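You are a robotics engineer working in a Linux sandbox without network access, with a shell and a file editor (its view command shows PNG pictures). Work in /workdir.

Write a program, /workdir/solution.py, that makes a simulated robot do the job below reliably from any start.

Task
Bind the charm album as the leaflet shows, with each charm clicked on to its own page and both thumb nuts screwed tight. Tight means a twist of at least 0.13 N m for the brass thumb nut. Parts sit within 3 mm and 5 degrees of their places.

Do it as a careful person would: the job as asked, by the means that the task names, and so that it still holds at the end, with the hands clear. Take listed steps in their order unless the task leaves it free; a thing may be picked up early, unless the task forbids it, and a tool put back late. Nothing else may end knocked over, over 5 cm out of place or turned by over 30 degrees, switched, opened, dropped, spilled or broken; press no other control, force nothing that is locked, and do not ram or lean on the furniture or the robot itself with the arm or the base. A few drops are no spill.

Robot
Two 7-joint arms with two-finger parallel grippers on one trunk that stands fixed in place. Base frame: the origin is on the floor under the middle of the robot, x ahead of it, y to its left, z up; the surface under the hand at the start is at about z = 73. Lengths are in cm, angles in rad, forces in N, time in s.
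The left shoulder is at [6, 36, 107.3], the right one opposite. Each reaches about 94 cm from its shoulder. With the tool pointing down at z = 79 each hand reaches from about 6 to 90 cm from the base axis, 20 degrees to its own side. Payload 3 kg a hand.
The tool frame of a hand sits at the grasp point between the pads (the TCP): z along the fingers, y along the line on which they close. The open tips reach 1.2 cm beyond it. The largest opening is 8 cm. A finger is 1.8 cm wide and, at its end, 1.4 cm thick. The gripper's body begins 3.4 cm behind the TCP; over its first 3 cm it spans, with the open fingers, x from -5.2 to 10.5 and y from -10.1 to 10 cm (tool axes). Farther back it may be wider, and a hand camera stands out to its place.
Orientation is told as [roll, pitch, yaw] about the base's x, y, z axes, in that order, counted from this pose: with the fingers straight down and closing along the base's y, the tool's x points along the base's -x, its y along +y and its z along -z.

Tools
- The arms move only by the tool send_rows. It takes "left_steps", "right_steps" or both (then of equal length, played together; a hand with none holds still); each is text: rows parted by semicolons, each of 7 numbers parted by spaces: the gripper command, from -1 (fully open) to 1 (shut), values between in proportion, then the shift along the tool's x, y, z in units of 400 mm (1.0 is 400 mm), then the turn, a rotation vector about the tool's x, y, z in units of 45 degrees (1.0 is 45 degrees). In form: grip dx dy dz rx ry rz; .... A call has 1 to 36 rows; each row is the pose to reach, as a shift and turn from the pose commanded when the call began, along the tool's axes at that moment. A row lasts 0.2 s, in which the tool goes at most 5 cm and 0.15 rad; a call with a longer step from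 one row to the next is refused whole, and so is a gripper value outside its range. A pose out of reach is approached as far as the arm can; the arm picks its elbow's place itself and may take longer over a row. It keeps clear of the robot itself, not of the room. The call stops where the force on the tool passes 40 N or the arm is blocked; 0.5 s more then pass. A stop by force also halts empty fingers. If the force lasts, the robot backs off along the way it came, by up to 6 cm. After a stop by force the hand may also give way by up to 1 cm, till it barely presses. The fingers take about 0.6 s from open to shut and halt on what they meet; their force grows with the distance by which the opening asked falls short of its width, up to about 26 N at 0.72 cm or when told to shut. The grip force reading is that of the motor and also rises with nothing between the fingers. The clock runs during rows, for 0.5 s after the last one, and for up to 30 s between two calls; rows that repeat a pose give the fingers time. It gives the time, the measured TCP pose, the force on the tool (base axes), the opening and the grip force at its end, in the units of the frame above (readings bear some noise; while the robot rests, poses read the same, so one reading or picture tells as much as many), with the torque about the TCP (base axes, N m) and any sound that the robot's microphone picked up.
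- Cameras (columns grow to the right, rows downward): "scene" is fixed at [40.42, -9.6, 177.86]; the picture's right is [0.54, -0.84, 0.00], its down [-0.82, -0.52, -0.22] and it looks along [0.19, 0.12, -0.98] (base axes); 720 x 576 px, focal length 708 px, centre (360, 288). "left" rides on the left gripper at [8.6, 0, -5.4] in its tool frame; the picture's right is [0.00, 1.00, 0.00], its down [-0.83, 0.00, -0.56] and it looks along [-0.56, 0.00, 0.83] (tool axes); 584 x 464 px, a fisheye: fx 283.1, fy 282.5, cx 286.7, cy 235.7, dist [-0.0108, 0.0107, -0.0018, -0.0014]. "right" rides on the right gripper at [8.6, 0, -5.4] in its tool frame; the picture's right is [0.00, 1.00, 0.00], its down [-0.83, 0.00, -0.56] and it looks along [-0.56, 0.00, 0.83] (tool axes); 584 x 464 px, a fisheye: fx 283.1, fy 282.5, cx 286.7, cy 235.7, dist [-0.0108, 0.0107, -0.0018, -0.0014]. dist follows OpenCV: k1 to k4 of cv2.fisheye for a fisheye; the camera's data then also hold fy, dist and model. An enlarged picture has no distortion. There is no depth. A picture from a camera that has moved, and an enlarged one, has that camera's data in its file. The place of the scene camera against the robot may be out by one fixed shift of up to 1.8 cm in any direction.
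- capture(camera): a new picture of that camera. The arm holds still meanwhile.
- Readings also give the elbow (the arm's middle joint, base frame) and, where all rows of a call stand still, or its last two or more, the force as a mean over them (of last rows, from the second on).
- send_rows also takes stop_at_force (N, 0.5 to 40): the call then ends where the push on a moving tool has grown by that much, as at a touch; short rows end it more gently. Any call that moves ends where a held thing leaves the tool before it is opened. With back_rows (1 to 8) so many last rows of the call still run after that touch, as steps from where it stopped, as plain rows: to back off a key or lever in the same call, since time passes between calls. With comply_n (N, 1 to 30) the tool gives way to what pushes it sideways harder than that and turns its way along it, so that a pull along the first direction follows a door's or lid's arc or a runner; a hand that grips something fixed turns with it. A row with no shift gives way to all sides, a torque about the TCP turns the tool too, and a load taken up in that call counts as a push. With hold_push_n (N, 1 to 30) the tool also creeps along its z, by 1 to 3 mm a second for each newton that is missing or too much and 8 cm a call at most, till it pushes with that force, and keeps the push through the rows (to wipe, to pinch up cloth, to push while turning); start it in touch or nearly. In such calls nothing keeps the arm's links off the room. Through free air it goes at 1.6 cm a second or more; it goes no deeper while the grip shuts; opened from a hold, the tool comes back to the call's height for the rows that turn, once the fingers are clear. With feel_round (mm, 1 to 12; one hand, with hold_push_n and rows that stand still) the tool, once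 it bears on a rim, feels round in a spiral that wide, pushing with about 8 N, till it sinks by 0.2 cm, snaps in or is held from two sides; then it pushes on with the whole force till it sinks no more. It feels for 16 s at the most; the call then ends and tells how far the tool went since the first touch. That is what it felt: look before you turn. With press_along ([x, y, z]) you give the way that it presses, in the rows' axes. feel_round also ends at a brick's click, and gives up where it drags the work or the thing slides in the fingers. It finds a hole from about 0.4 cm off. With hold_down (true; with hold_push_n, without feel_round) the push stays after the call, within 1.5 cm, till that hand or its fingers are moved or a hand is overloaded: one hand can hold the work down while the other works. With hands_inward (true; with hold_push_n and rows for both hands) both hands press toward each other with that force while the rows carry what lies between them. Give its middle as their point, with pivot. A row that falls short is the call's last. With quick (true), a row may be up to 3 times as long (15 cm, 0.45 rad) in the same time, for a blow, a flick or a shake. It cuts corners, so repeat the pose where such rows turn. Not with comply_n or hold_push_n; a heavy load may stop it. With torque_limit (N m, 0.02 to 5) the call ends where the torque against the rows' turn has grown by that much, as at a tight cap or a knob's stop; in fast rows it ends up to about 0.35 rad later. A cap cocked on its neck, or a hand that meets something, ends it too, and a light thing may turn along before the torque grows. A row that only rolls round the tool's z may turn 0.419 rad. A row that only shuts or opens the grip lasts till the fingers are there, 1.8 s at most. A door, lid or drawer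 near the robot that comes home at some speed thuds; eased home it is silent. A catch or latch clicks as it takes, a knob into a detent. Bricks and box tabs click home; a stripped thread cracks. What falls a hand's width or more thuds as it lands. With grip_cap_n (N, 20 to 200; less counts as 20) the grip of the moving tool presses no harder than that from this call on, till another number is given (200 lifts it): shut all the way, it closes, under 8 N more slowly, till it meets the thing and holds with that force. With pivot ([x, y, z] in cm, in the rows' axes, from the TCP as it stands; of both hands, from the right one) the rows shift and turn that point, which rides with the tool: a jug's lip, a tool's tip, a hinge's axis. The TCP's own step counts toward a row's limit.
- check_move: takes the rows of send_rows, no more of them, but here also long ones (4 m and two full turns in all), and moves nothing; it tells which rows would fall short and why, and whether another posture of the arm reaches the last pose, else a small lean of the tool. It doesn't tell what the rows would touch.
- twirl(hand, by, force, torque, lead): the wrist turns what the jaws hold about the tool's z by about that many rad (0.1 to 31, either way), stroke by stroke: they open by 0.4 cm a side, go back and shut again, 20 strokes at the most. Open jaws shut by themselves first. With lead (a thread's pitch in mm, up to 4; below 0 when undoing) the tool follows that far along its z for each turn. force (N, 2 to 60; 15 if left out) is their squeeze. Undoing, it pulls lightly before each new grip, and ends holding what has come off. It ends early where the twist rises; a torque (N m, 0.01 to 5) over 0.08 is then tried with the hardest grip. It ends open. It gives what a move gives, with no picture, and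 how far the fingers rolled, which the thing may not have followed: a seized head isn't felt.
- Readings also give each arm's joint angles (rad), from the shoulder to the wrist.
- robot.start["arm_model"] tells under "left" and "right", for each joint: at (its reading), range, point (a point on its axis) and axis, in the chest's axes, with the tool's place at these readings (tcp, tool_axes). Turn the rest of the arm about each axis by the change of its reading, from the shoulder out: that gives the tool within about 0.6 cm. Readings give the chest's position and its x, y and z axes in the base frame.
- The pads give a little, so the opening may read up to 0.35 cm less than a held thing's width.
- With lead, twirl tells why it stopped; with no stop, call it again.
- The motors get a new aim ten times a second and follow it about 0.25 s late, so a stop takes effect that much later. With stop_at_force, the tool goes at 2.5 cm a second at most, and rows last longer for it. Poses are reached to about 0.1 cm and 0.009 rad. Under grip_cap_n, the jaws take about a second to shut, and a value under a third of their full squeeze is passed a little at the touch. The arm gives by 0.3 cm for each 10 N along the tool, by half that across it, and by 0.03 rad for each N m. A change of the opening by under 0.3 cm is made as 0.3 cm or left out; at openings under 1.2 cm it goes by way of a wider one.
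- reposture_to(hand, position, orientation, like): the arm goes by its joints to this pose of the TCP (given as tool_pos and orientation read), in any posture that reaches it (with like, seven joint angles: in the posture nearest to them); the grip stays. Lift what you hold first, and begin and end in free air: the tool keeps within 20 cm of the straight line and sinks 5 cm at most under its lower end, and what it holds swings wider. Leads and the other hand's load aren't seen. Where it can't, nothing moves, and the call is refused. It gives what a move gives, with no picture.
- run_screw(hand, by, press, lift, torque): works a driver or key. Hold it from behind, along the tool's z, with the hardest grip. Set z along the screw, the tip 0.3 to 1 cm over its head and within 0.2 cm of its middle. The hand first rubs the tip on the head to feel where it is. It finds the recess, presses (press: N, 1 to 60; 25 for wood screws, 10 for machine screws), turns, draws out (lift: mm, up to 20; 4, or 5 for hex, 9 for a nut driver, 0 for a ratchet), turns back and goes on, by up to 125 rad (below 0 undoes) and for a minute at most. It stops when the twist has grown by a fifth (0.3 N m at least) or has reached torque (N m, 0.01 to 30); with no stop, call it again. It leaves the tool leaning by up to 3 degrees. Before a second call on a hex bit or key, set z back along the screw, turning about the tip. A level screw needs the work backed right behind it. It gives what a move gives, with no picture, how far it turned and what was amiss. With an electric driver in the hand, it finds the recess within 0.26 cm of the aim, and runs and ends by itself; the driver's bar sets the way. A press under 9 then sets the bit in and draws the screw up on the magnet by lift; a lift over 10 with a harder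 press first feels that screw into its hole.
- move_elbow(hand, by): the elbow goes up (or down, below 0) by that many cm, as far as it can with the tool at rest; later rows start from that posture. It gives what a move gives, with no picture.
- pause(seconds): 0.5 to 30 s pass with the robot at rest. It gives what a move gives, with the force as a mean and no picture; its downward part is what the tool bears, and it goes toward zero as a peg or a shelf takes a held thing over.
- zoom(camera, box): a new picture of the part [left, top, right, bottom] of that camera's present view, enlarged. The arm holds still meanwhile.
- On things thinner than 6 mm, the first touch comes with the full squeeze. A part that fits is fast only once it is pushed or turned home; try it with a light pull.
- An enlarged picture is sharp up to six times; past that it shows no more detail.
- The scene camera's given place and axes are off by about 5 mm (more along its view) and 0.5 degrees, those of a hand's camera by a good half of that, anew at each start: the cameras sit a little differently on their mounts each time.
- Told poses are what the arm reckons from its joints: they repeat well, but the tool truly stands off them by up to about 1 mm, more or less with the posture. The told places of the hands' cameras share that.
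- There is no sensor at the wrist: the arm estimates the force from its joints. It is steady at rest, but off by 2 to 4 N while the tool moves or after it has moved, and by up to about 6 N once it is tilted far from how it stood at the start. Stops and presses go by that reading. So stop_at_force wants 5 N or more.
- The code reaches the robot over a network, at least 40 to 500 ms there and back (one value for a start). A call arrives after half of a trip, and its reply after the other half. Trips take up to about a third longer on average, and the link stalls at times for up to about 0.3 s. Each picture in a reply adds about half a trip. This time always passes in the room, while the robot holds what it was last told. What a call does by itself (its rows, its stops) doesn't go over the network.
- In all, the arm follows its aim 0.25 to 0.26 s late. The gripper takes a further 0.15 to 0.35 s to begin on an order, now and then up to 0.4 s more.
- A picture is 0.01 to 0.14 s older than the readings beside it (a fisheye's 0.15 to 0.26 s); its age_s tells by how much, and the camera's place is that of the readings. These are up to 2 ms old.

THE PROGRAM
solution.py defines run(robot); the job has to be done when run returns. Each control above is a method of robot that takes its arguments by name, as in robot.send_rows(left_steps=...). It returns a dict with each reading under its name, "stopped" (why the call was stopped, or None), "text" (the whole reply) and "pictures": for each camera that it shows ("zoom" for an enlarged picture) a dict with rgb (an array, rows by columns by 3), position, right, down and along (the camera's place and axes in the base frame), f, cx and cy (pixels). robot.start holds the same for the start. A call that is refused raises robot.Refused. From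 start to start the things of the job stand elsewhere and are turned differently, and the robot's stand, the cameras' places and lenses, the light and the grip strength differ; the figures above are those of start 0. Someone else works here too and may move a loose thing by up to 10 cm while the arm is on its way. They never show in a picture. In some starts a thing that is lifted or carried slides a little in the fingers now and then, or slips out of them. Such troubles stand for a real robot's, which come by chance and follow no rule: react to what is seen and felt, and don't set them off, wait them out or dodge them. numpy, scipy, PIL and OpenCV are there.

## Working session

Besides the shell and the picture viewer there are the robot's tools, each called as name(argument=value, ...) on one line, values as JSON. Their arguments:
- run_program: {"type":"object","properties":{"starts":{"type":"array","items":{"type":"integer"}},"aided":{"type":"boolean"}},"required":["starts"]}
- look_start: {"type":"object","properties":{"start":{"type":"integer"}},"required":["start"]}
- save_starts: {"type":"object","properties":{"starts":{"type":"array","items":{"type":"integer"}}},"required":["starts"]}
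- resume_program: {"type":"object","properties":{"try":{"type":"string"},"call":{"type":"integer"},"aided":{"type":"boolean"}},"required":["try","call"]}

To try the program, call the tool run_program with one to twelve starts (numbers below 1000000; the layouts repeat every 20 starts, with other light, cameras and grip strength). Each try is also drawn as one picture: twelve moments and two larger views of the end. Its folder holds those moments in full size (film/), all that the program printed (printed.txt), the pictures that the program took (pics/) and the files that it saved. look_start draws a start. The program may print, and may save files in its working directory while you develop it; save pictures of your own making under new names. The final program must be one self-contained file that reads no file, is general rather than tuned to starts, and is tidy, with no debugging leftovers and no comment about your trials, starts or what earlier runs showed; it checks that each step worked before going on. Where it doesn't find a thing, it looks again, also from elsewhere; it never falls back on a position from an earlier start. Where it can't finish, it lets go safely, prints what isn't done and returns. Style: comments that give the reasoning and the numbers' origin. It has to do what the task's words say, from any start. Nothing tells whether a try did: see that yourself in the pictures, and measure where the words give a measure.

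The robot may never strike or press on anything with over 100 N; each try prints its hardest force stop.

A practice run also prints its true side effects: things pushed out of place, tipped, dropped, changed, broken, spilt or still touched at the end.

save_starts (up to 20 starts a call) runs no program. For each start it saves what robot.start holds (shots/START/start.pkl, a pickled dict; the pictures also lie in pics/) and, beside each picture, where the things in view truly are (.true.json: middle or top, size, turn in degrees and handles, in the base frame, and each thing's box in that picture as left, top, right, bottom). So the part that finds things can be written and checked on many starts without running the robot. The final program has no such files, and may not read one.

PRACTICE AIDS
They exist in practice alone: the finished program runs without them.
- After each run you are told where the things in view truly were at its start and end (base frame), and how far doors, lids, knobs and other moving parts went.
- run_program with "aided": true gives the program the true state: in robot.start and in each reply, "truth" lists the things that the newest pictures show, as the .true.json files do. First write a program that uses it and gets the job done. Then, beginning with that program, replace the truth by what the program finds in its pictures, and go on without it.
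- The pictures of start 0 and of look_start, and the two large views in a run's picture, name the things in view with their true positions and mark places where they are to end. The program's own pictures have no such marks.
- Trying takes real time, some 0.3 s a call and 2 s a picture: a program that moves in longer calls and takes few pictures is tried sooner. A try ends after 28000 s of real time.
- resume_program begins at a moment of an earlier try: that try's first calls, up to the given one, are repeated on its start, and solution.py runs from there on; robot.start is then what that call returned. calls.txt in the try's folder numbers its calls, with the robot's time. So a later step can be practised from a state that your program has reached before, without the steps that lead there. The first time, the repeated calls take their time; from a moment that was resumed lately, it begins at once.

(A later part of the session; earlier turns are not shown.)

View /workdir/v/m2.png

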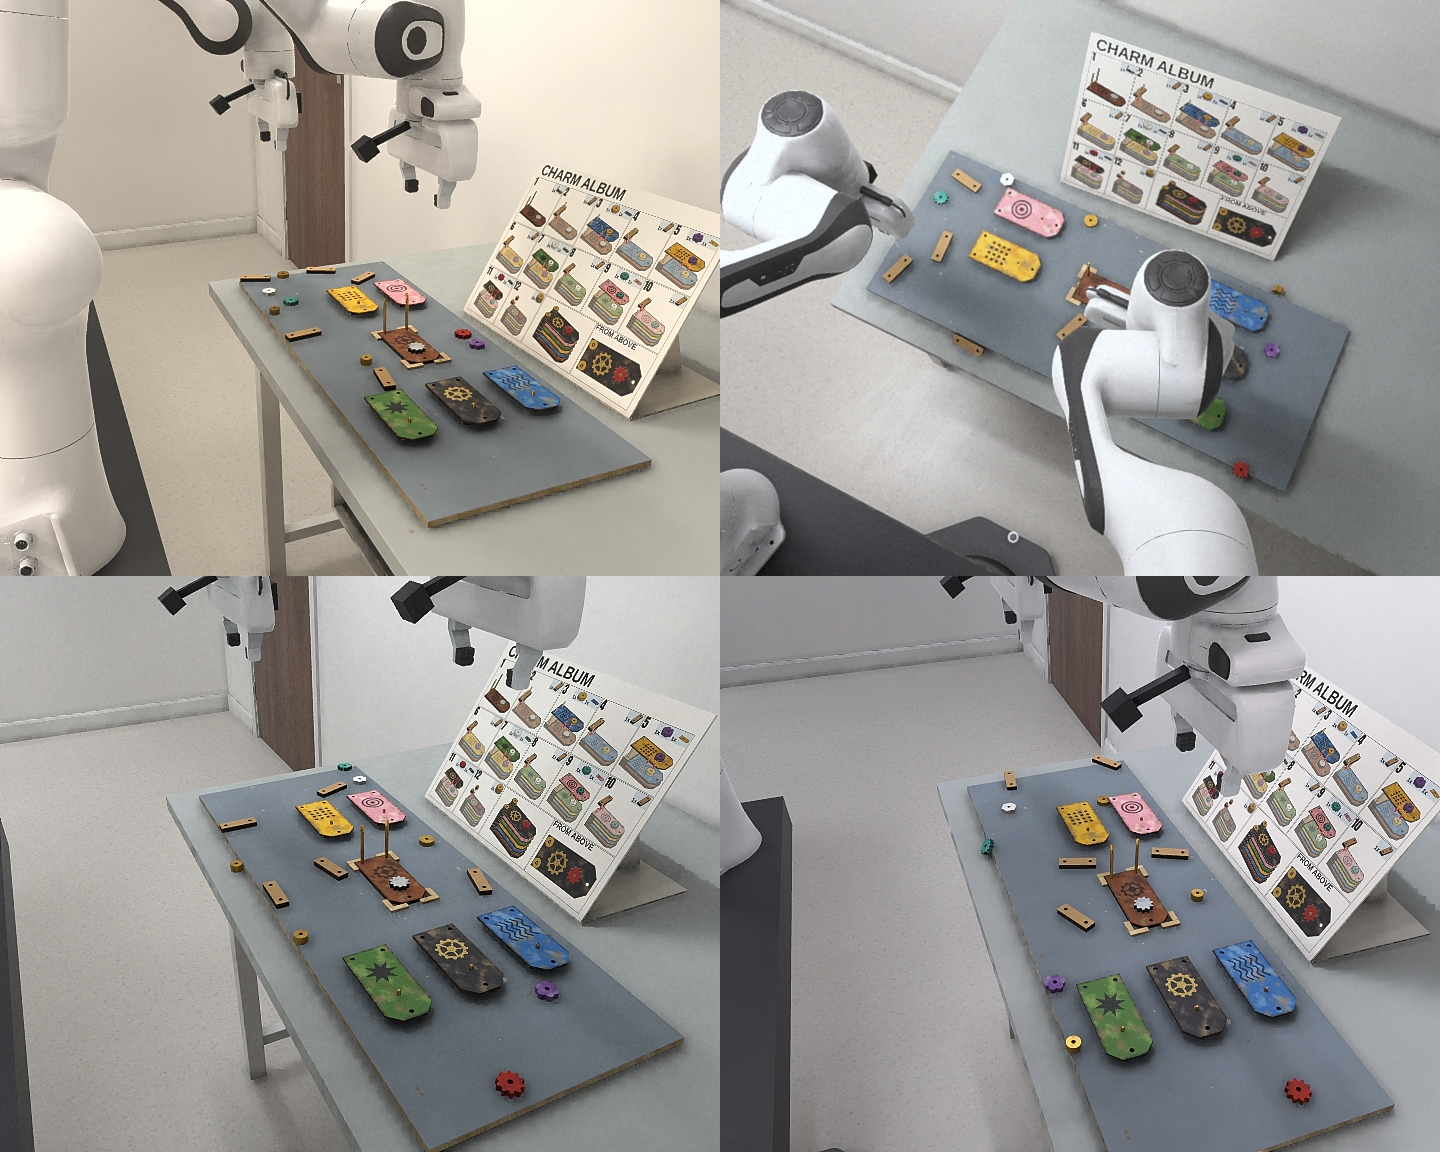

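```bash
cd /workdir; cat > solution.py <<'EOF'
import numpy as np, cv2
from scipy.spatial.transform import Rotation as Rot
R0=np.diag([-1.,1,-1])
def Rof(o): return Rot.from_euler('xyz',o).as_matrix()@R0
class A:
    def __init__(s,robot):
        s.r=robot; s.last=robot.start; s.g={'left':-1,'right':-1}
    def pose(s,h): return np.array(s.last[h+'_tool_pos']),Rof(s.last[h+'_orientation'])
    def go(s,h,p,o=(0,0,0),g=None,**k):
        if g is not None: s.g[h]=g
        p0,Ra=s.pose(h); Rb=Rof(o)
        d=Ra.T@(np.array(p)-p0); rv=Rot.from_matrix(Ra.T@Rb).as_rotvec()
        n=int(max(1,np.ceil(np.linalg.norm(d)/3.5),np.ceil(np.linalg.norm(rv)/0.14)))
        rows=[[s.g[h],*(d*(i+1)/n/40),*(rv*(i+1)/n/(np.pi/4))] for i in range(n)]
        rows+= [rows[-1]]
        s.last=s.r.send_rows(**{h+'_steps':';'.join(' '.join('%.5f'%v for v in r) for r in rows)},**k)
        return s.last
def run(robot):
    a=A(robot)
    T=robot.start['truth']
    print(T[0])
    blk=[t for t in T if t['name'].startswith('black')][0]
    bx,by=blk['centre'][0],blk['centre'][1]+20
    r=a.go('left',(45,45,105))
    print(r['text']); print(r.keys(), r['pictures'].keys())
    r=a.go('right',(bx+5,by-3,100),(0,-0.3,0))
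    print(r['text'])
    robot.capture(camera='right')
    r=robot.zoom(camera='right',box=[170,130,400,330]); print(r['text']); print({k:v for k,v in r['pictures']['zoom'].items() if k!='rgb'},r['pictures']['zoom']['rgb'].shape)
    r=a.go('right',(45,-45,105))
    robot.capture(camera='scene')
    robot.zoom(camera='scene',box=[420,90,720,350])
    robot.zoom(camera='scene',box=[450,100,600,220])
    robot.zoom(camera='scene',box=[570,120,720,240])
    robot.zoom(camera='scene',box=[420,170,570,290])
    robot.zoom(camera='scene',box=[520,220,670,340])
    robot.zoom(camera='scene',box=[330,230,460,345])
    r=a.go('right',(bx,by,90))
    robot.capture(camera='right')
    robot.zoom(camera='right',box=[190,80,390,260])
    r=a.go('right',(bx,by-20,85))
    robot.capture(camera='right')
    r=a.go('right',(bx,by-20,80))
    robot.capture(camera='right')
    robot.zoom(camera='right',box=[140,140,440,380])
EOF
```

```text
(no output)
```

run_program(starts=[10], aided=true)

```text
start 10: the program ran to its end; ended at 28 s after 20 calls; force stops 0; side effects: none; picture: runs/002_start10/film.png
truly, at the start (base frame, cm): spine strip middle [70.5, 33.1, 74.5], turned -70.0 degrees; blue tag page middle [74.0, -18.0, 75.5], turned -90.0 degrees; spine strip middle [59.4, 8.3, 74.5], turned 15.0 degrees; yellow tag page middle [64.5, 22.0, 75.5], turned -90.0 degrees; spine strip middle [51.3, 27.3, 74.5], turned -91.0 degrees; green tag page middle [55.0, -18.0, 75.5], turned -90.0 degrees; spine strip middle [76.9, -4.0, 74.5], turned -16.0 degrees; pink tag page middle [74.0, 22.0, 75.5], turned -90.0 degrees; spine strip middle [49.9, 5.4, 74.5], turned 180.0 degrees; black album cover middle [64.5, -18.0, 75.5], turned -90.0 degrees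; gold ring charm middle [76.2, 9.4, 74.5], turned -112.0 degrees; purple flower charm middle [70.7, -26.4, 74.5], turned -170.0 degrees; white hexagon charm middle [76.7, 34.5, 74.5], turned -60.0 degrees; teal sun charm middle [76.9, 41.5, 74.5], turned -1.0 degrees; red cog charm middle [59.0, -35.4, 74.5], turned -97.0 degrees; brass thumb nut middle [49.4, -5.3, 74.6], turned -158.0 degrees
truly, at the end (base frame, cm): spine strip middle [70.5, 33.1, 74.5], turned -70.0 degrees; blue tag page middle [74.0, -18.0, 75.5], turned -90.0 degrees; spine strip middle [59.4, 8.3, 74.5], turned 15.0 degrees; yellow tag page middle [64.5, 22.0, 75.5], turned -90.0 degrees; spine strip middle [51.3, 27.3, 74.5], turned -91.0 degrees; green tag page middle [55.0, -18.0, 75.5], turned -90.0 degrees; spine strip middle [76.9, -4.0, 74.5], turned -16.0 degrees; pink tag page middle [74.0, 22.0, 75.5], turned -90.0 degrees; spine strip middle [49.9, 5.4, 74.5], turned 180.0 degrees; black album cover middle [64.5, -18.0, 75.5], turned -90.0 degrees; gold ring charm middle [76.2, 9.4, 74.5], turned -112.0 degrees; purple flower charm middle [70.7, -26.4, 74.5], turned -170.0 degrees; white hexagon charm middle [76.7, 34.5, 74.5], turned -60.0 degrees; teal sun charm middle [76.9, 41.5, 74.5], turned -1.0 degrees; red cog charm middle [59.0, -35.4, 74.5], turned -97.0 degrees; brass thumb nut middle [49.4, -5.3, 74.6], turned -158.0 degrees
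{'name': 'spine strip', 'centre': [70.5, 33.1, 74.5], 'size': [1.8, 5.8, 0.8], 'yaw': -70.0, 'tilt': 0, 'foot_top_z': [74.1, 74.9]}
time: 2.2
left_tool_pos: [44.98, 44.95, 105.05]
left_orientation: [0.0, -0.002, 0.0]
left_wrist_force: [0.1, -1.2, -0.5]
left_moment: [0.05, 0.22, 0.17]
left_finger_gap: 8.01
left_gripper_force: 0.1
left_joint angles: [-0.086, -0.431, -0.134, 2.567, -0.065, 1.002, -0.173]
left_elbow: [0.09, 36.58, 139.41]
right_tool_pos: [68.26, -13.06, 108.16]
right_orientation: [0.0, 0.0, 0.0]
right_wrist_force: [-2.0, -0.5, -0.1]
right_moment: [0.05, -0.17, -0.16]
right_finger_gap: 8.01
right_gripper_force: 0.1
right_joint angles: [0.281, 0.353, 0.086, 1.564, -0.031, 1.225, 0.372]
right_elbow: [23.7, -30.11, 134.12]
left joints allow a turn about the tool's z of: [4.189, -3.142]
chest position: [-0.02, -0.0, 107.32]
chest axes: [[1.0, 0.0001, 0.0], [-0.0001, 1.0, 0.0], [0.0, 0.0, 1.0]]
dict_keys(['stopped', 'text', 'time', 'left_tool_pos', 'left_orientation', 'left_wrist_force', 'left_moment', 'left_finger_gap', 'left_gripper_force', 'left_joint angles', 'left_elbow', 'right_tool_pos', 'right_orientation', 'right_wrist_force', 'right_moment', 'right_finger_gap', 'right_gripper_force', 'right_joint angles', 'right_elbow', "left joints allow a turn about the tool's z of", 'chest position', 'chest axes', 'truth', 'pictures']) dict_keys([])
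time: 4.3
left_tool_pos: [44.96, 44.99, 105.04]
left_orientation: [0.0, 0.0, 0.0]
left_wrist_force: [0.3, -0.9, -0.7]
left_moment: [0.09, 0.08, 0.17]
left_finger_gap: 8.01
left_gripper_force: 0.0
left_joint angles: [-0.087, -0.431, -0.134, 2.567, -0.066, 1.004, -0.173]
left_elbow: [0.09, 36.58, 139.41]
right_tool_pos: [69.43, -0.98, 100.06]
right_orientation: [-0.004, -0.298, -0.002]
right_wrist_force: [-0.3, 1.4, -0.7]
right_moment: [-0.01, -0.28, -0.09]
right_finger_gap: 8.01
right_gripper_force: 0.0
right_joint angles: [0.478, 0.482, 0.059, 1.655, -0.26, 0.763, 0.696]
right_elbow: [25.31, -25.51, 131.5]
right joints allow a turn about the tool's z of: [1.92, -4.712]
chest position: [-0.01, 0.01, 107.32]
chest axes: [[1.0, 0.0001, 0.0], [-0.0001, 1.0, 0.0], [0.0, 0.0, 1.0]]
2.27 times; it has an f, cx and cy of its own
{'position': array([ 59.53,  -0.99, 102.57]), 'right': array([ 0.0026,  1.    , -0.0022]), 'down': array([0.6221, 0.    , 0.7829]), 'along': array([ 0.7829, -0.0035, -0.6221]), 'f': 642.4, 'cx': 296.7, 'cy': 307.7, 'age_s': 0.162} (584, 584, 3)
```

```bash
cd /workdir; ls runs runs/002_start10 runs/002_start10/pics; cat runs/002_start10/calls.txt | cut -c1-200
```

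```text
runs:
002_start10

runs/002_start10:
calls.txt
film
film.png
pics
printed.txt
solution.py

runs/002_start10/pics:
000_left.json
000_left.png
000_right.json
000_right.png
000_scene.json
000_scene.png
003_right.json
003_right.png
004_zoom.json
004_zoom.png
007_scene.json
007_scene.png
008_zoom.json
008_zoom.png
009_zoom.json
009_zoom.png
010_zoom.json
010_zoom.png
011_zoom.json
011_zoom.png
012_zoom.json
012_zoom.png
013_zoom.json
013_zoom.png
016_right.json
016_right.png
017_zoom.json
017_zoom.png
019_right.json
019_right.png
022_right.json
022_right.png
023_zoom.json
023_zoom.png
1 2.2 s send_rows
2 4.3 s send_rows
3 4.8 s capture
4 5.5 s zoom
5 9.9 s send_rows
6 10.4 s capture
7 11.1 s zoom
8 11.8 s zoom
9 12.6 s zoom
10 13.3 s zoom
11 14.1 s zoom
12 14.8 s zoom
13 19.6 s send_rows
14 20.1 s capture
15 20.8 s zoom
16 23.5 s send_rows
17 24.1 s capture
18 25.9 s send_rows
19 26.4 s capture
20 27.1 s zoom
```

```bash
cd /workdir; cat > mont.py <<'EOF'
import sys,cv2,numpy as np
def mont(files,out,cols=2,scale=1.0):
    ims=[cv2.imread(f) if isinstance(f,str) else f for f in files]
    ims=[cv2.resize(i,None,fx=scale,fy=scale,interpolation=cv2.INTER_AREA if scale<1 else cv2.INTER_CUBIC) for i in ims]
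    H=max(i.shape[0] for i in ims);W=max(i.shape[1] for i in ims)
    rows=(len(ims)+cols-1)//cols
    o=np.zeros((rows*H,cols*W,3),np.uint8)
    for k,i in enumerate(ims):
        o[k//cols*H:k//cols*H+i.shape[0],k%cols*W:k%cols*W+i.shape[1]]=i
        if isinstance(files[k],str): cv2.putText(o,files[k].split('/')[-1][:-4],(k%cols*W+3,k//cols*H+12),0,0.45,(0,255,255),1)
    cv2.imwrite(out,o)
if __name__=='__main__':
    mont(sys.argv[4:],sys.argv[1],int(sys.argv[2]),float(sys.argv[3]))
EOF
P=runs/002_start10/pics; python3 mont.py v/a.png 2 1 $P/009_zoom.png $P/010_zoom.png $P/011_zoom.png $P/012_zoom.png;  python3 mont.py v/b.png 3 1 $P/013_zoom.png $P/016_right.png $P/017_zoom.png $P/019_right.png $P/022_right.png $P/023_zoom.png
```

```text
(no output)
```

View /workdir/v/a.png

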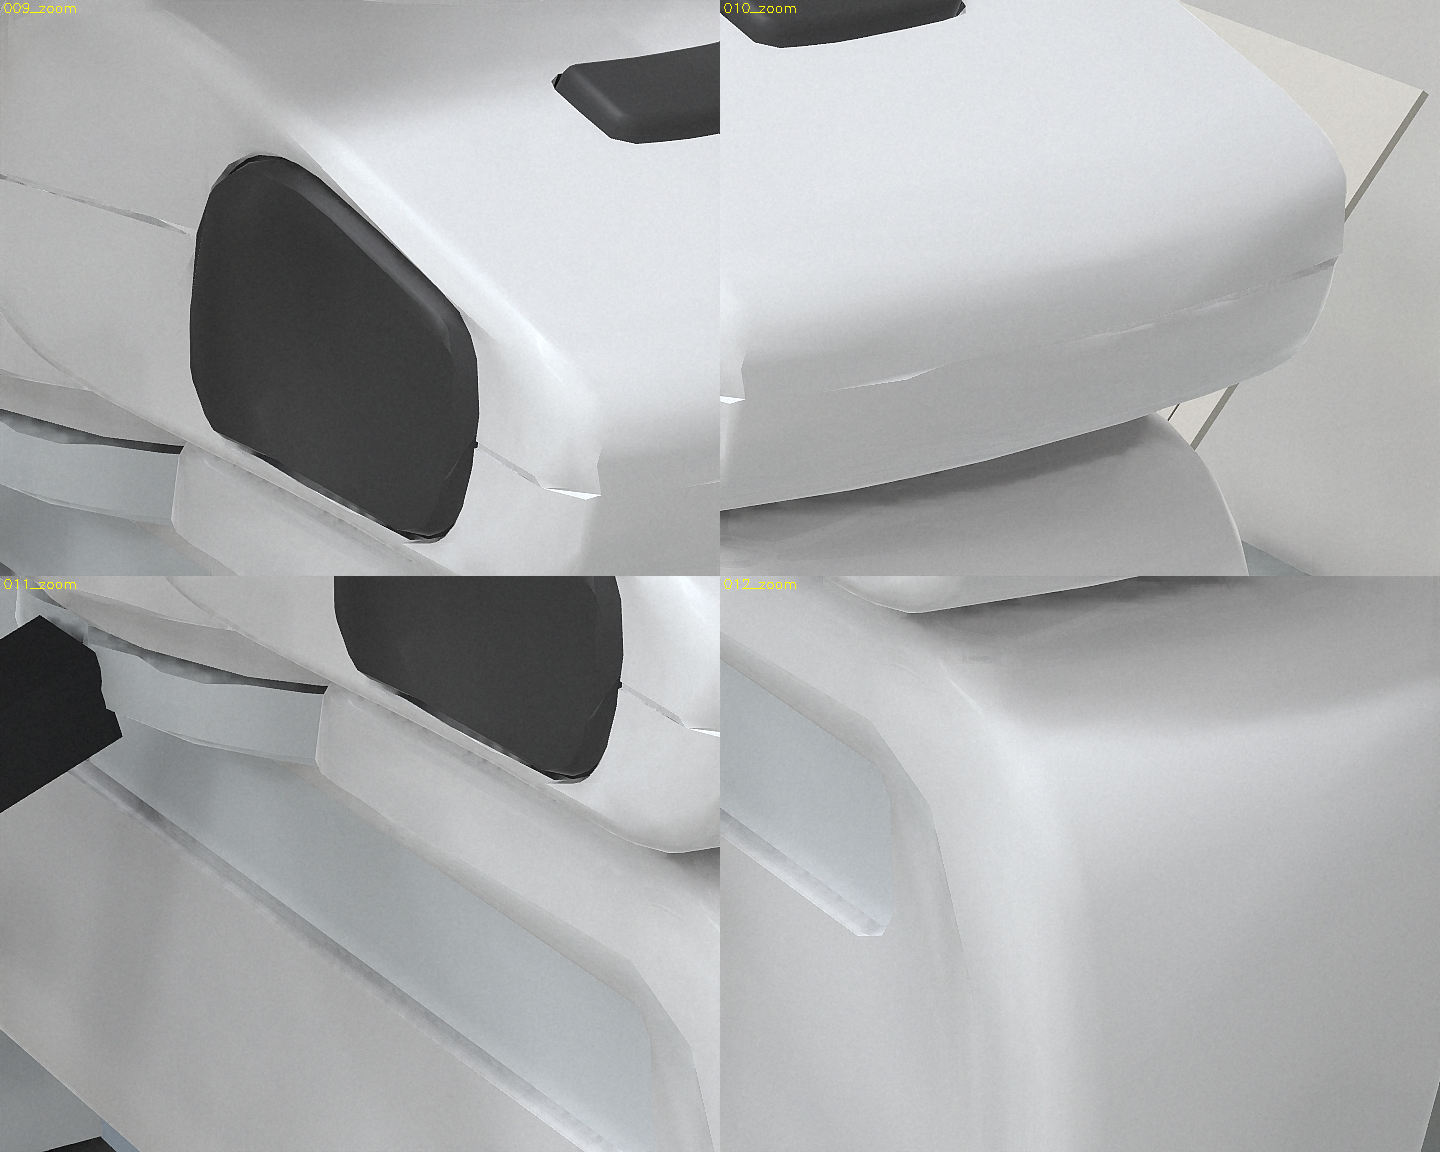

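View /workdir/v/b.png

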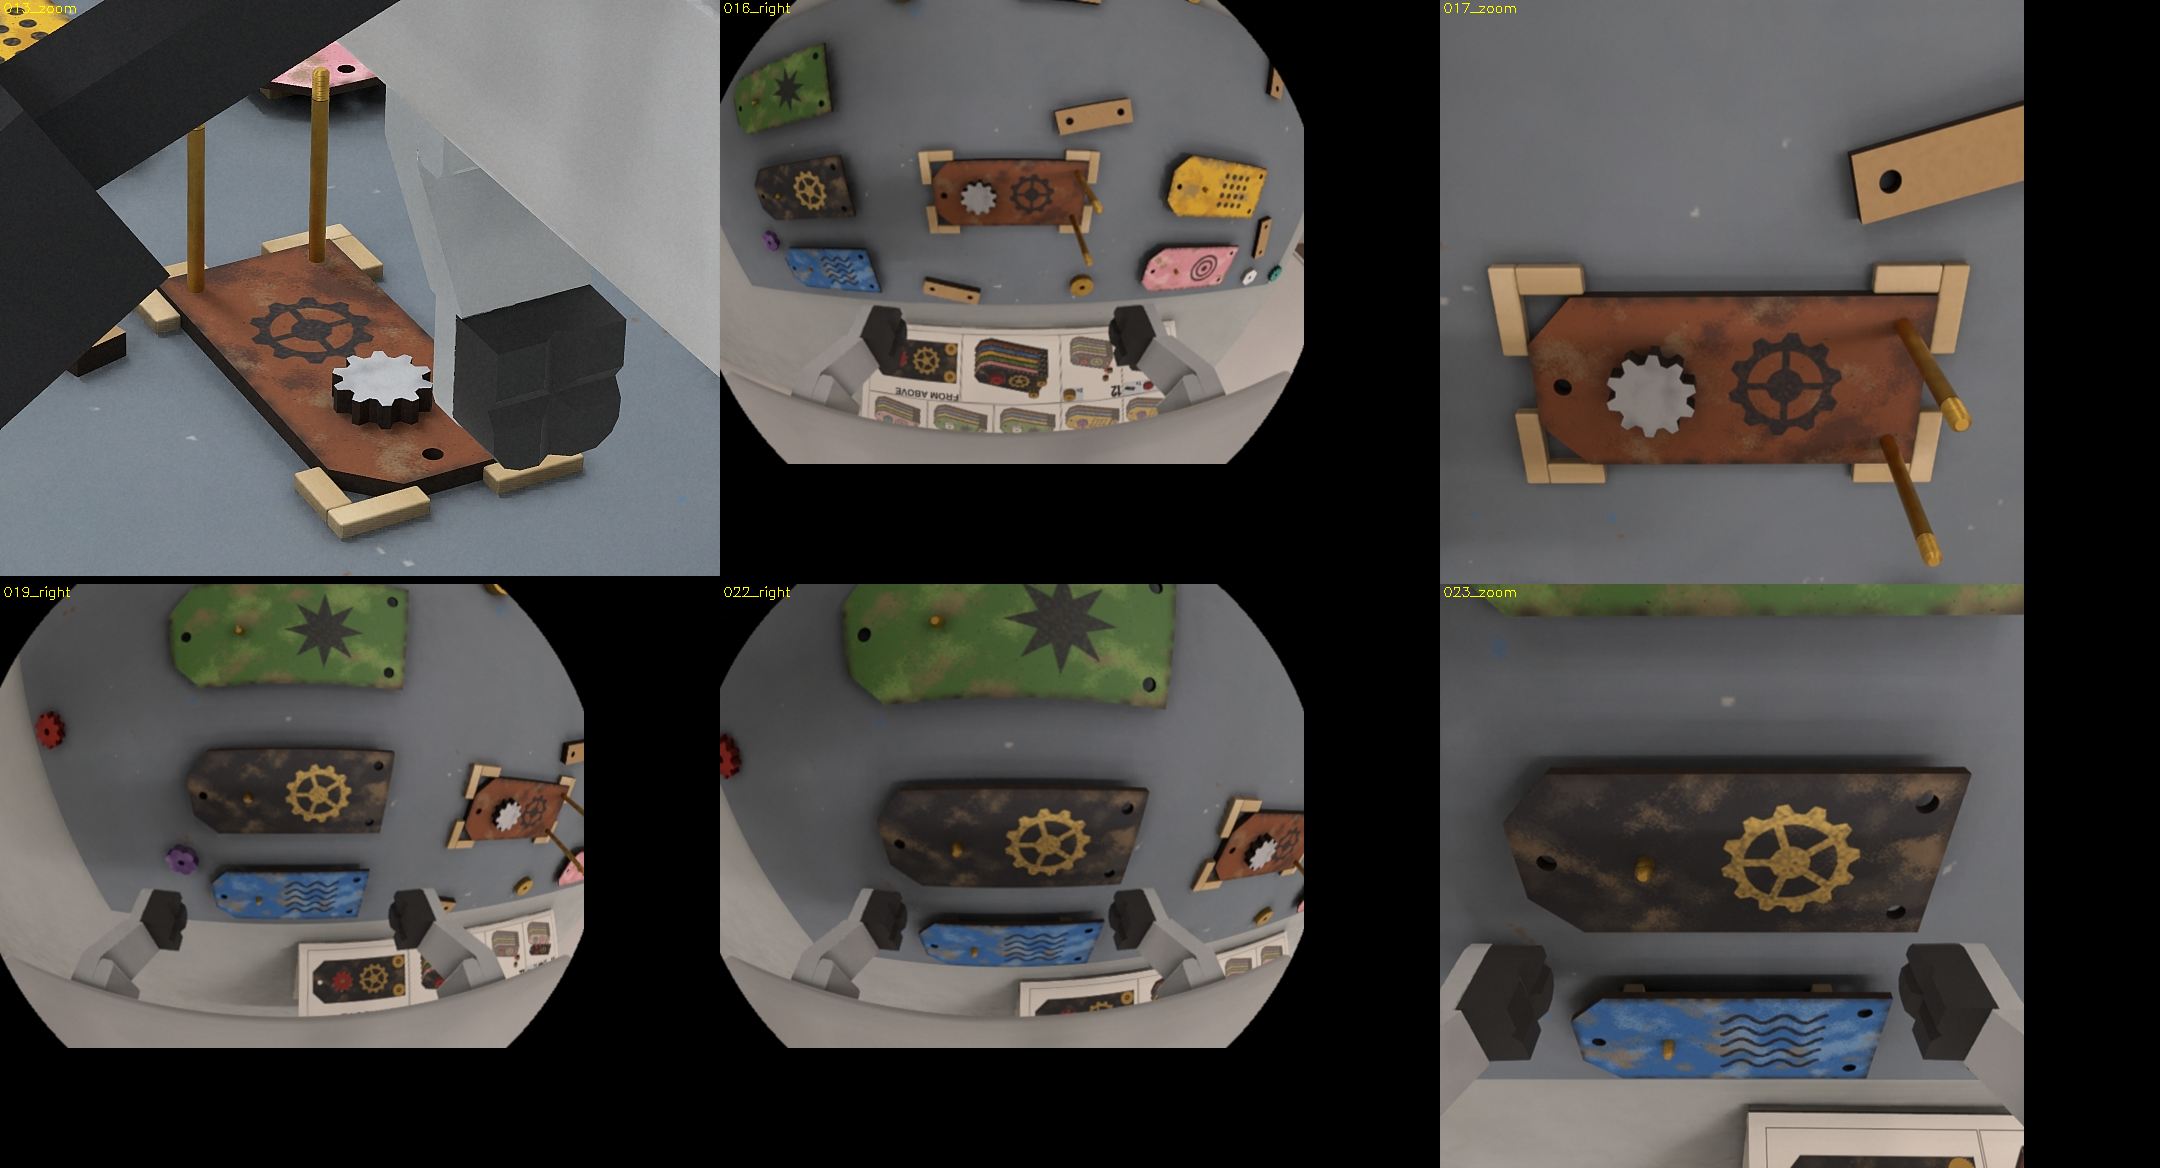

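```bash
cd /workdir; python3 - <<'EOF'
s=open('solution.py').read()
open('base.py','w').write(s[:s.index('def run(')])
EOF
cat base.py > solution.py; cat >> solution.py <<'EOF'
def run(robot):
    a=A(robot)
    T=robot.start['truth']
    blk=[t for t in T if t['name'].startswith('black')][0]
    bx,by=blk['centre'][0],blk['centre'][1]+20
    r=a.go('left',(45,45,105))
    r=a.go('right',(bx+8,by-3,100),(0,-0.0,0))
    r=a.go('right',(bx+8,by-3,97),(0,-0.5,0))
    robot.capture(camera='right')
    for x in (130,240,350):
        for y in (110,200):
            robot.zoom(camera='right',box=[x,y,x+115,y+115])
EOF
```

```text
(no output)
```

run_program(starts=[10], aided=true)

```text
start 10: the program ran to its end; ended at 12 s after 10 calls; force stops 0; side effects: none; picture: runs/003_start10/film.png
truly, at the start (base frame, cm): spine strip middle [70.5, 33.1, 74.5], turned -70.0 degrees; blue tag page middle [74.0, -18.0, 75.5], turned -90.0 degrees; spine strip middle [59.4, 8.3, 74.5], turned 15.0 degrees; yellow tag page middle [64.5, 22.0, 75.5], turned -90.0 degrees; spine strip middle [51.3, 27.3, 74.5], turned -91.0 degrees; green tag page middle [55.0, -18.0, 75.5], turned -90.0 degrees; spine strip middle [76.9, -4.0, 74.5], turned -16.0 degrees; pink tag page middle [74.0, 22.0, 75.5], turned -90.0 degrees; spine strip middle [49.9, 5.4, 74.5], turned 180.0 degrees; black album cover middle [64.5, -18.0, 75.5], turned -90.0 degrees; gold ring charm middle [76.2, 9.4, 74.5], turned -112.0 degrees; purple flower charm middle [70.7, -26.4, 74.5], turned -170.0 degrees; white hexagon charm middle [76.7, 34.5, 74.5], turned -60.0 degrees; teal sun charm middle [76.9, 41.5, 74.5], turned -1.0 degrees; red cog charm middle [59.0, -35.4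, 74.5], turned -97.0 degrees; brass thumb nut middle [49.4, -5.3, 74.6], turned -158.0 degrees
truly, at the end (base frame, cm): spine strip middle [70.5, 33.1, 74.5], turned -70.0 degrees; blue tag page middle [74.0, -18.0, 75.5], turned -90.0 degrees; spine strip middle [59.4, 8.3, 74.5], turned 15.0 degrees; yellow tag page middle [64.5, 22.0, 75.5], turned -90.0 degrees; spine strip middle [51.3, 27.3, 74.5], turned -91.0 degrees; green tag page middle [55.0, -18.0, 75.5], turned -90.0 degrees; spine strip middle [76.9, -4.0, 74.5], turned -16.0 degrees; pink tag page middle [74.0, 22.0, 75.5], turned -90.0 degrees; spine strip middle [49.9, 5.4, 74.5], turned 180.0 degrees; black album cover middle [64.5, -18.0, 75.5], turned -90.0 degrees; gold ring charm middle [76.2, 9.4, 74.5], turned -112.0 degrees; purple flower charm middle [70.7, -26.4, 74.5], turned -170.0 degrees; white hexagon charm middle [76.7, 34.5, 74.5], turned -60.0 degrees; teal sun charm middle [76.9, 41.5, 74.5], turned -1.0 degrees; red cog charm middle [59.0, -35.4, 74.5], turned -97.0 degrees; brass thumb nut middle [49.4, -5.3, 74.6], turned -158.0 degrees
```

```bash
cd /workdir; P=$(ls -d runs/*|tail -1)/pics; ls $P/*.png; python3 -c "
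import cv2,glob,numpy as np,mont
f=sorted(glob.glob('$P/*zoom.png'))
im=[cv2.rotate(cv2.imread(x),cv2.ROTATE_180) for x in f]
mont.mont([im[i] for i in (5,3,1,4,2,0)],'v/a.png',3)
"
```

```text
runs/003_start10/pics/000_left.png
runs/003_start10/pics/000_right.png
runs/003_start10/pics/000_scene.png
runs/003_start10/pics/005_right.png
runs/003_start10/pics/006_zoom.png
runs/003_start10/pics/007_zoom.png
runs/003_start10/pics/008_zoom.png
runs/003_start10/pics/009_zoom.png
runs/003_start10/pics/010_zoom.png
runs/003_start10/pics/011_zoom.png
```

View /workdir/v/a.png

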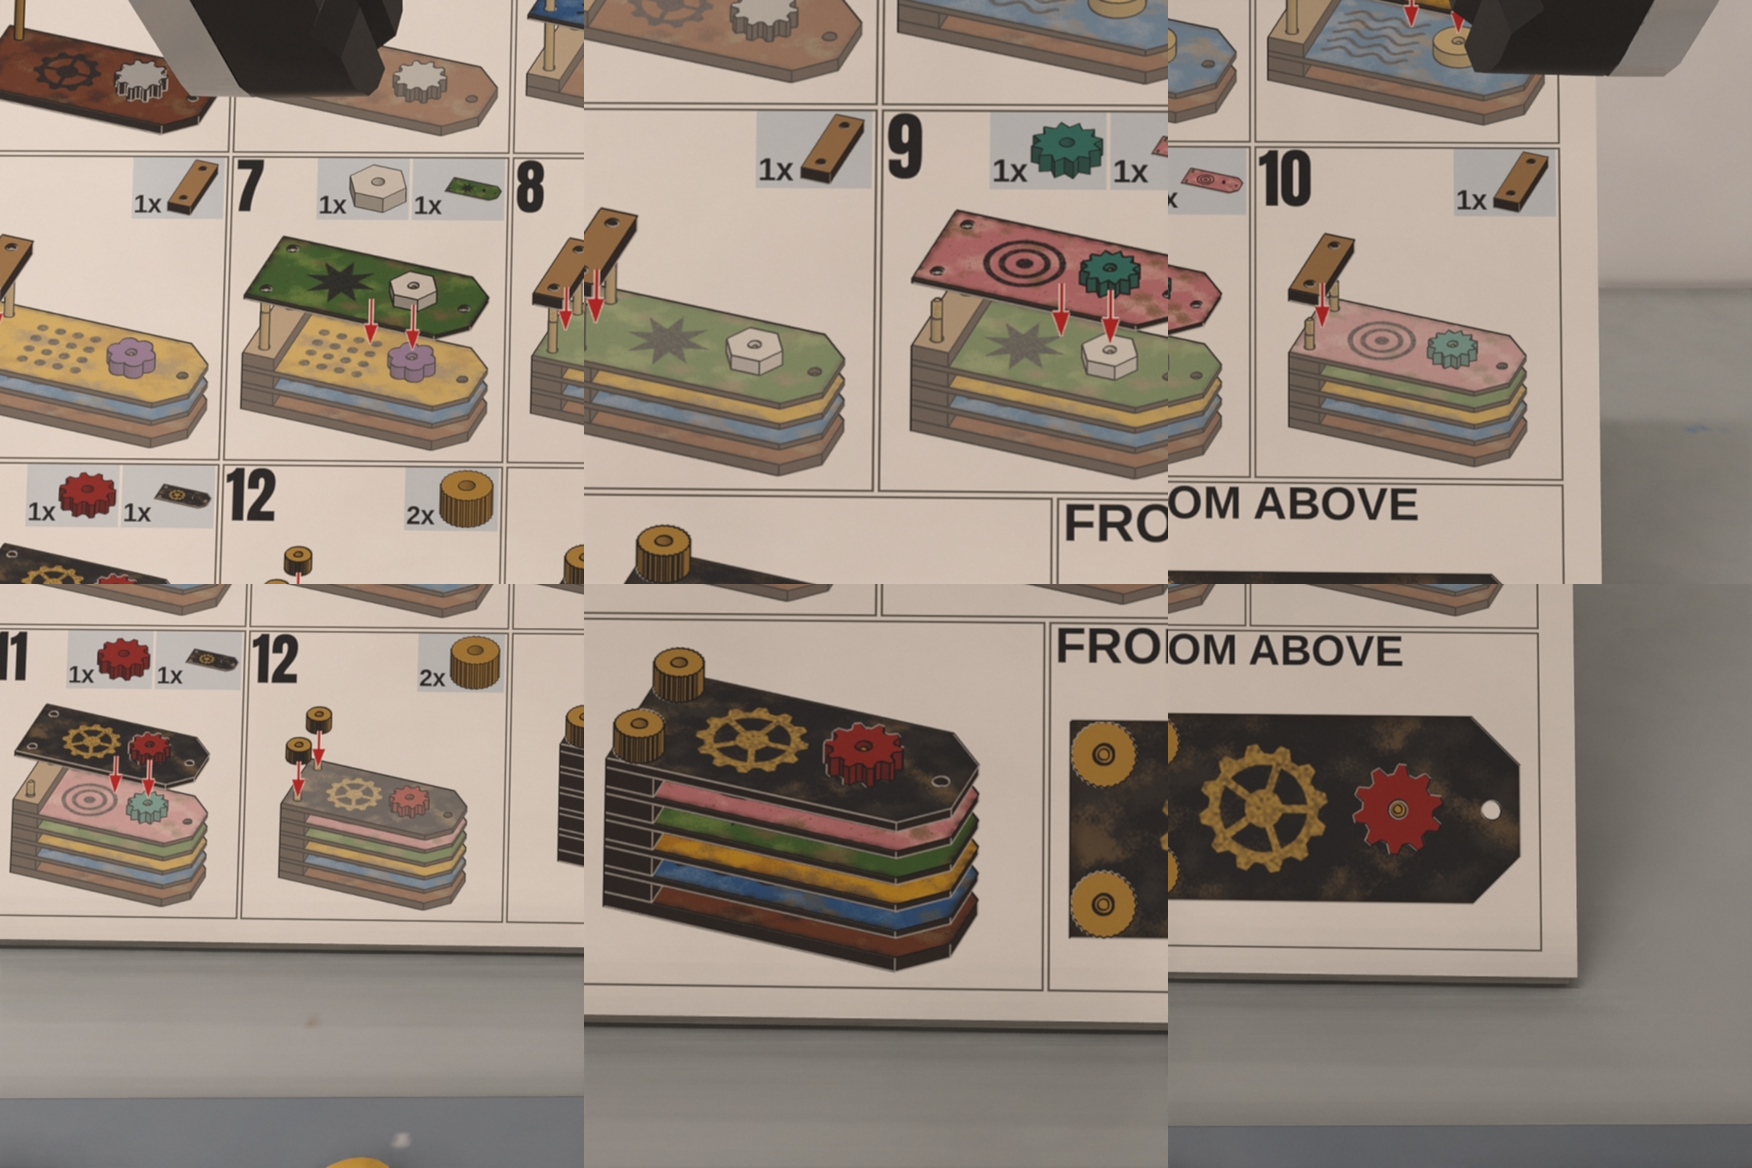

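```bash
cd /workdir; cat > base.py <<'EOF'
import numpy as np, cv2, pickle
from scipy.spatial.transform import Rotation as Rot
R0=np.diag([-1.,1,-1])
def Rof(o): return Rot.from_euler('xyz',o).as_matrix()@R0
def Ryl(yaw,lean=0):
    return Rot.from_euler('z',np.radians(yaw)).as_matrix()@R0@Rot.from_euler('y',np.radians(lean)).as_matrix()
class A:
    def __init__(s,robot):
        s.r=robot; s.last=robot.start; s.g={'left':-1,'right':-1}; s.log=[]
        s.mp=np.array([8.6,0,-5.4]); s.mR=np.array([[0,1,0],[-.8275,0,-.5615],[-.5615,0,.8275]]).T
    def pose(s,h): return np.array(s.last[h+'_tool_pos']),Rof(s.last[h+'_orientation'])
    def go(s,h,p,R=None,g=None,v=3.5,hold=1,**k):
        if g is not None: s.g[h]=g
        p0,Ra=s.pose(h); Rb=Ra if R is None else R
        d=Ra.T@(np.array(p)-p0); rv=Rot.from_matrix(Ra.T@Rb).as_rotvec()
        n=int(max(1,np.ceil(np.linalg.norm(d)/v),np.ceil(np.linalg.norm(rv)/0.14)))
        rows=[[s.g[h],*(d*(i+1)/n/40),*(rv*(i+1)/n/(np.pi/4))] for i in range(n)]
        rows+= [rows[-1]]*hold
        s.last=s.r.send_rows(**{h+'_steps':';'.join(' '.join('%.5f'%v for v in r) for r in rows)},**k)
        return s.last
    def grip(s,h,gap,n=1,**k):
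        s.g[h]=1-gap/4
        s.last=s.r.send_rows(**{h+'_steps':';'.join(['%.4f 0 0 0 0 0 0'%s.g[h]]*n)},**k)
        return s.last
    def zoom(s,h,P,rad,tag=''):
        p,R=s.pose(h); q=s.mR.T@(R.T@(np.array(P)-p)-s.mp)
        th=np.arctan2(np.hypot(q[0],q[1]),q[2]); u=283*th*q[:2]/max(np.hypot(q[0],q[1]),1e-9)+[286.7,235.7]
        w=283*rad/np.linalg.norm(q)
        box=[int(max(0,u[0]-w)),int(max(0,u[1]-w)),int(min(584,u[0]+w)),int(min(464,u[1]+w))]
        r=s.r.zoom(camera=h,box=box); s.last=r
        z=r['pictures']['zoom']
        s.log.append(dict(tag=tag,pic=z,h=h,p=s.pose(h)[0],R=s.pose(h)[1],gap=r[h+'_finger_gap'],truth=r.get('truth'),box=box))
        return z
    def save(s): pickle.dump(s.log,open('log.pkl','wb'))
    def say(s,h,t=''):
        r=s.last; print(t,r['time'],r[h+'_tool_pos'],r[h+'_orientation'],'F',r[h+'_wrist_force'],'M',r[h+'_moment'],'gap',r[h+'_finger_gap'],r[h+'_gripper_force'],r['stopped'],{k:v for k,v in r.items() if 'sound' in k or 'heard' in k})
EOF
cat base.py > solution.py; cat >> solution.py <<'EOF'
def run(robot):
    a=A(robot)
    T=robot.start['truth']
    bx,by=64.5,2
    get=lambda n:[np.array(t['centre']) for t in T if t['name'].startswith(n)]
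    def views(h,P,rad,tag,hz=9,offs=((5,0),(-5,0))):
        for dx,dy in offs:
            a.go(h,P+[dx,dy,hz],Ryl(0),hold=3); a.zoom(h,P,rad,tag)
    a.go('left',(50,45,100))
    a.go('right',(60,-10,100))
    views('right',get('red')[0],2.0,'red')
    views('right',get('purple')[0],2.0,'purple')
    views('right',get('green')[0],7.2,'green',hz=12,offs=((6,0),(-5,0),(0,6),(0,-6)))
    views('right',get('green')[0]+[0,-3,0],3.2,'greenpin',hz=6,offs=((7,0),(-8,0)))
    views('right',get('green')[0]+[0,4.5,0],3.4,'greenhole',hz=6,offs=((7,0),(-8,0)))
    views('right',get('brass')[0],2.0,'nut')
    views('right',np.array([49.9,5.4,74.5]),3.6,'strip',offs=((5,0),(-5,0),(0,6)))
    views('right',np.array([bx,by,74.5]),8,'jig',hz=16,offs=((6,0),(-5,0),(0,6),(0,-6)))
    views('right',np.array([bx,by+5.3,81.5]),3,'tips',hz=6,offs=((7,0),(-6,0),(0,6),(0,-6)))
    a.go('right',(bx-4,by-4,90),Ryl(90)); a.go('right',(bx,by-4,82),Ryl(90),hold=3); a.zoom('right',(bx,by+5.3,81),3,'tipside');a.zoom('right',(bx,by+5.3,78),5,'tipside')
    a.go('right',(bx,by-10,95),Ryl(0)); a.go('right',(bx,by-35,95),Ryl(0))
    a.go('left',(60,30,90))
    views('left',get('gold')[0],2.0,'gold',hz=12,offs=((0,5),(-5,5)))
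    views('left',get('white')[0],2.0,'white',offs=((4,0),(-5,0)))
    views('left',get('teal')[0],2.0,'teal',offs=((4,0),(-5,0)))
    a.go('left',(55,35,92))
    for g in (8,4,1.5,0):
        a.grip('left',g,3); p,R=a.pose('left'); a.zoom('left',p,2+g/2,'finger')
    a.save()
EOF
```

```text
(no output)
```

run_program(starts=[10], aided=true)

```text
start 10: the program crashed; ended at 8 s after 4 calls; force stops 0; side effects: none; picture: runs/004_start10/film.png
truly, at the start (base frame, cm): spine strip middle [70.5, 33.1, 74.5], turned -70.0 degrees; blue tag page middle [74.0, -18.0, 75.5], turned -90.0 degrees; spine strip middle [59.4, 8.3, 74.5], turned 15.0 degrees; yellow tag page middle [64.5, 22.0, 75.5], turned -90.0 degrees; spine strip middle [51.3, 27.3, 74.5], turned -91.0 degrees; green tag page middle [55.0, -18.0, 75.5], turned -90.0 degrees; spine strip middle [76.9, -4.0, 74.5], turned -16.0 degrees; pink tag page middle [74.0, 22.0, 75.5], turned -90.0 degrees; spine strip middle [49.9, 5.4, 74.5], turned 180.0 degrees; black album cover middle [64.5, -18.0, 75.5], turned -90.0 degrees; gold ring charm middle [76.2, 9.4, 74.5], turned -112.0 degrees; purple flower charm middle [70.7, -26.4, 74.5], turned -170.0 degrees; white hexagon charm middle [76.7, 34.5, 74.5], turned -60.0 degrees; teal sun charm middle [76.9, 41.5, 74.5], turned -1.0 degrees; red cog charm middle [59.0, -35.4, 74.5], turned -97.0 degrees; brass thumb nut middle [49.4, -5.3, 74.6], turned -158.0 degrees
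truly, at the end (base frame, cm): spine strip middle [70.5, 33.1, 74.5], turned -70.0 degrees; blue tag page middle [74.0, -18.0, 75.5], turned -90.0 degrees; spine strip middle [59.4, 8.3, 74.5], turned 15.0 degrees; yellow tag page middle [64.5, 22.0, 75.5], turned -90.0 degrees; spine strip middle [51.3, 27.3, 74.5], turned -91.0 degrees; green tag page middle [55.0, -18.0, 75.5], turned -90.0 degrees; spine strip middle [76.9, -4.0, 74.5], turned -16.0 degrees; pink tag page middle [74.0, 22.0, 75.5], turned -90.0 degrees; spine strip middle [49.9, 5.4, 74.5], turned 180.0 degrees; black album cover middle [64.5, -18.0, 75.5], turned -90.0 degrees; gold ring charm middle [76.2, 9.4, 74.5], turned -112.0 degrees; purple flower charm middle [70.7, -26.4, 74.5], turned -170.0 degrees; white hexagon charm middle [76.7, 34.5, 74.5], turned -60.0 degrees; teal sun charm middle [76.9, 41.5, 74.5], turned -1.0 degrees; red cog charm middle [59.0, -35.4, 74.5], turned -97.0 degrees; brass thumb nut middle [49.4, -5.3, 74.6], turned -158.0 degrees
Traceback (most recent call last):
  File "solution.py", line 47, in run
    views('right',get('red')[0],2.0,'red')
    ~~~~~^^^^^^^^^^^^^^^^^^^^^^^^^^^^^^^^^
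  File "solution.py", line 44, in views
    a.go(h,P+[dx,dy,hz],Ryl(0),hold=3); a.zoom(h,P,rad,tag)
                                        ~~~~~~^^^^^^^^^^^^^
  File "solution.py", line 32, in zoom
    s.log.append(dict(tag=tag,pic=z,h=h,p=s.pose(h)[0],R=s.pose(h)[1],gap=r[h+'_finger_gap'],truth=r.get('truth'),box=box))
                                          ~~~~~~^^^
  File "solution.py", line 11, in pose
    def pose(s,h): return np.array(s.last[h+'_tool_pos']),Rof(s.last[h+'_orientation'])
                                   ~~~~~~^^^^^^^^^^^^^^^
KeyError: 'right_tool_pos'
```

```bash
cd /workdir; D=$(ls -d runs/*|tail -1); ls $D; python3 -c "
import pickle,mont,cv2
L=pickle.load(open('$D/log.pkl','rb'))
for i,l in enumerate(L): print(i,l['tag'],l['box'],l['pic']['rgb'].shape,round(l['pic']['f']),l['pic']['cx'],l['pic']['cy'],l['p'],l['pic']['along'],len(l['truth']))
ims=[l['pic']['rgb'][...,::-1] for l in L]
mont.mont([ims[i] for i in (0,1,2,3,12,13,27,28,29,30,31,32)],'v/a.png',4,0.7)
mont.mont([ims[i] for i in (4,8,9,10,11,14,15,21,22,25,26,17)],'v/b.png',4,0.8)
print({(t['name'],tuple(t['centre']),tuple(t['size'])) for l in L for t in l['truth'] if 'strip' not in t['name'] and 'page' not in t['name']})
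"
```

```text
calls.txt
film
film.png
pics
printed.txt
solution.pyTraceback (most recent call last):
  File "<string>", line 3, in <module>
    L=pickle.load(open('runs/004_start10/log.pkl','rb'))
                  ~~~~^^^^^^^^^^^^^^^^^^^^^^^^^^^^^^^^^
FileNotFoundError: [Errno 2] No such file or directory: 'runs/004_start10/log.pkl'
```

```bash
cd /workdir; for f in base.py solution.py; do sed -i "s/box=box); s.last=r/box=box)/; s/gap=r\[h+'_finger_gap'\]/gap=s.last[h+'_finger_gap']/" $f; done
```

```text
(no output)
```

run_program(starts=[10], aided=true)

```text
start 10: the program ran to its end; ended at 131 s after 80 calls; force stops 0; side effects: none; picture: runs/005_start10/film.png
truly, at the start (base frame, cm): spine strip middle [70.5, 33.1, 74.5], turned -70.0 degrees; blue tag page middle [74.0, -18.0, 75.5], turned -90.0 degrees; spine strip middle [59.4, 8.3, 74.5], turned 15.0 degrees; yellow tag page middle [64.5, 22.0, 75.5], turned -90.0 degrees; spine strip middle [51.3, 27.3, 74.5], turned -91.0 degrees; green tag page middle [55.0, -18.0, 75.5], turned -90.0 degrees; spine strip middle [76.9, -4.0, 74.5], turned -16.0 degrees; pink tag page middle [74.0, 22.0, 75.5], turned -90.0 degrees; spine strip middle [49.9, 5.4, 74.5], turned 180.0 degrees; black album cover middle [64.5, -18.0, 75.5], turned -90.0 degrees; gold ring charm middle [76.2, 9.4, 74.5], turned -112.0 degrees; purple flower charm middle [70.7, -26.4, 74.5], turned -170.0 degrees; white hexagon charm middle [76.7, 34.5, 74.5], turned -60.0 degrees; teal sun charm middle [76.9, 41.5, 74.5], turned -1.0 degrees; red cog charm middle [59.0, -35.4, 74.5], turned -97.0 degrees; brass thumb nut middle [49.4, -5.3, 74.6], turned -158.0 degrees
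truly, at the end (base frame, cm): spine strip middle [70.5, 33.1, 74.5], turned -70.0 degrees; blue tag page middle [74.0, -18.0, 75.5], turned -90.0 degrees; spine strip middle [59.4, 8.3, 74.5], turned 15.0 degrees; yellow tag page middle [64.5, 22.0, 75.5], turned -90.0 degrees; spine strip middle [51.3, 27.3, 74.5], turned -91.0 degrees; green tag page middle [55.0, -18.0, 75.5], turned -90.0 degrees; spine strip middle [76.9, -4.0, 74.5], turned -16.0 degrees; pink tag page middle [74.0, 22.0, 75.5], turned -90.0 degrees; spine strip middle [49.9, 5.4, 74.5], turned 180.0 degrees; black album cover middle [64.5, -18.0, 75.5], turned -90.0 degrees; gold ring charm middle [76.2, 9.4, 74.5], turned -112.0 degrees; purple flower charm middle [70.7, -26.4, 74.5], turned -170.0 degrees; white hexagon charm middle [76.7, 34.5, 74.5], turned -60.0 degrees; teal sun charm middle [76.9, 41.5, 74.5], turned -1.0 degrees; red cog charm middle [59.0, -35.4, 74.5], turned -97.0 degrees; brass thumb nut middle [49.4, -5.3, 74.6], turned -158.0 degrees
```

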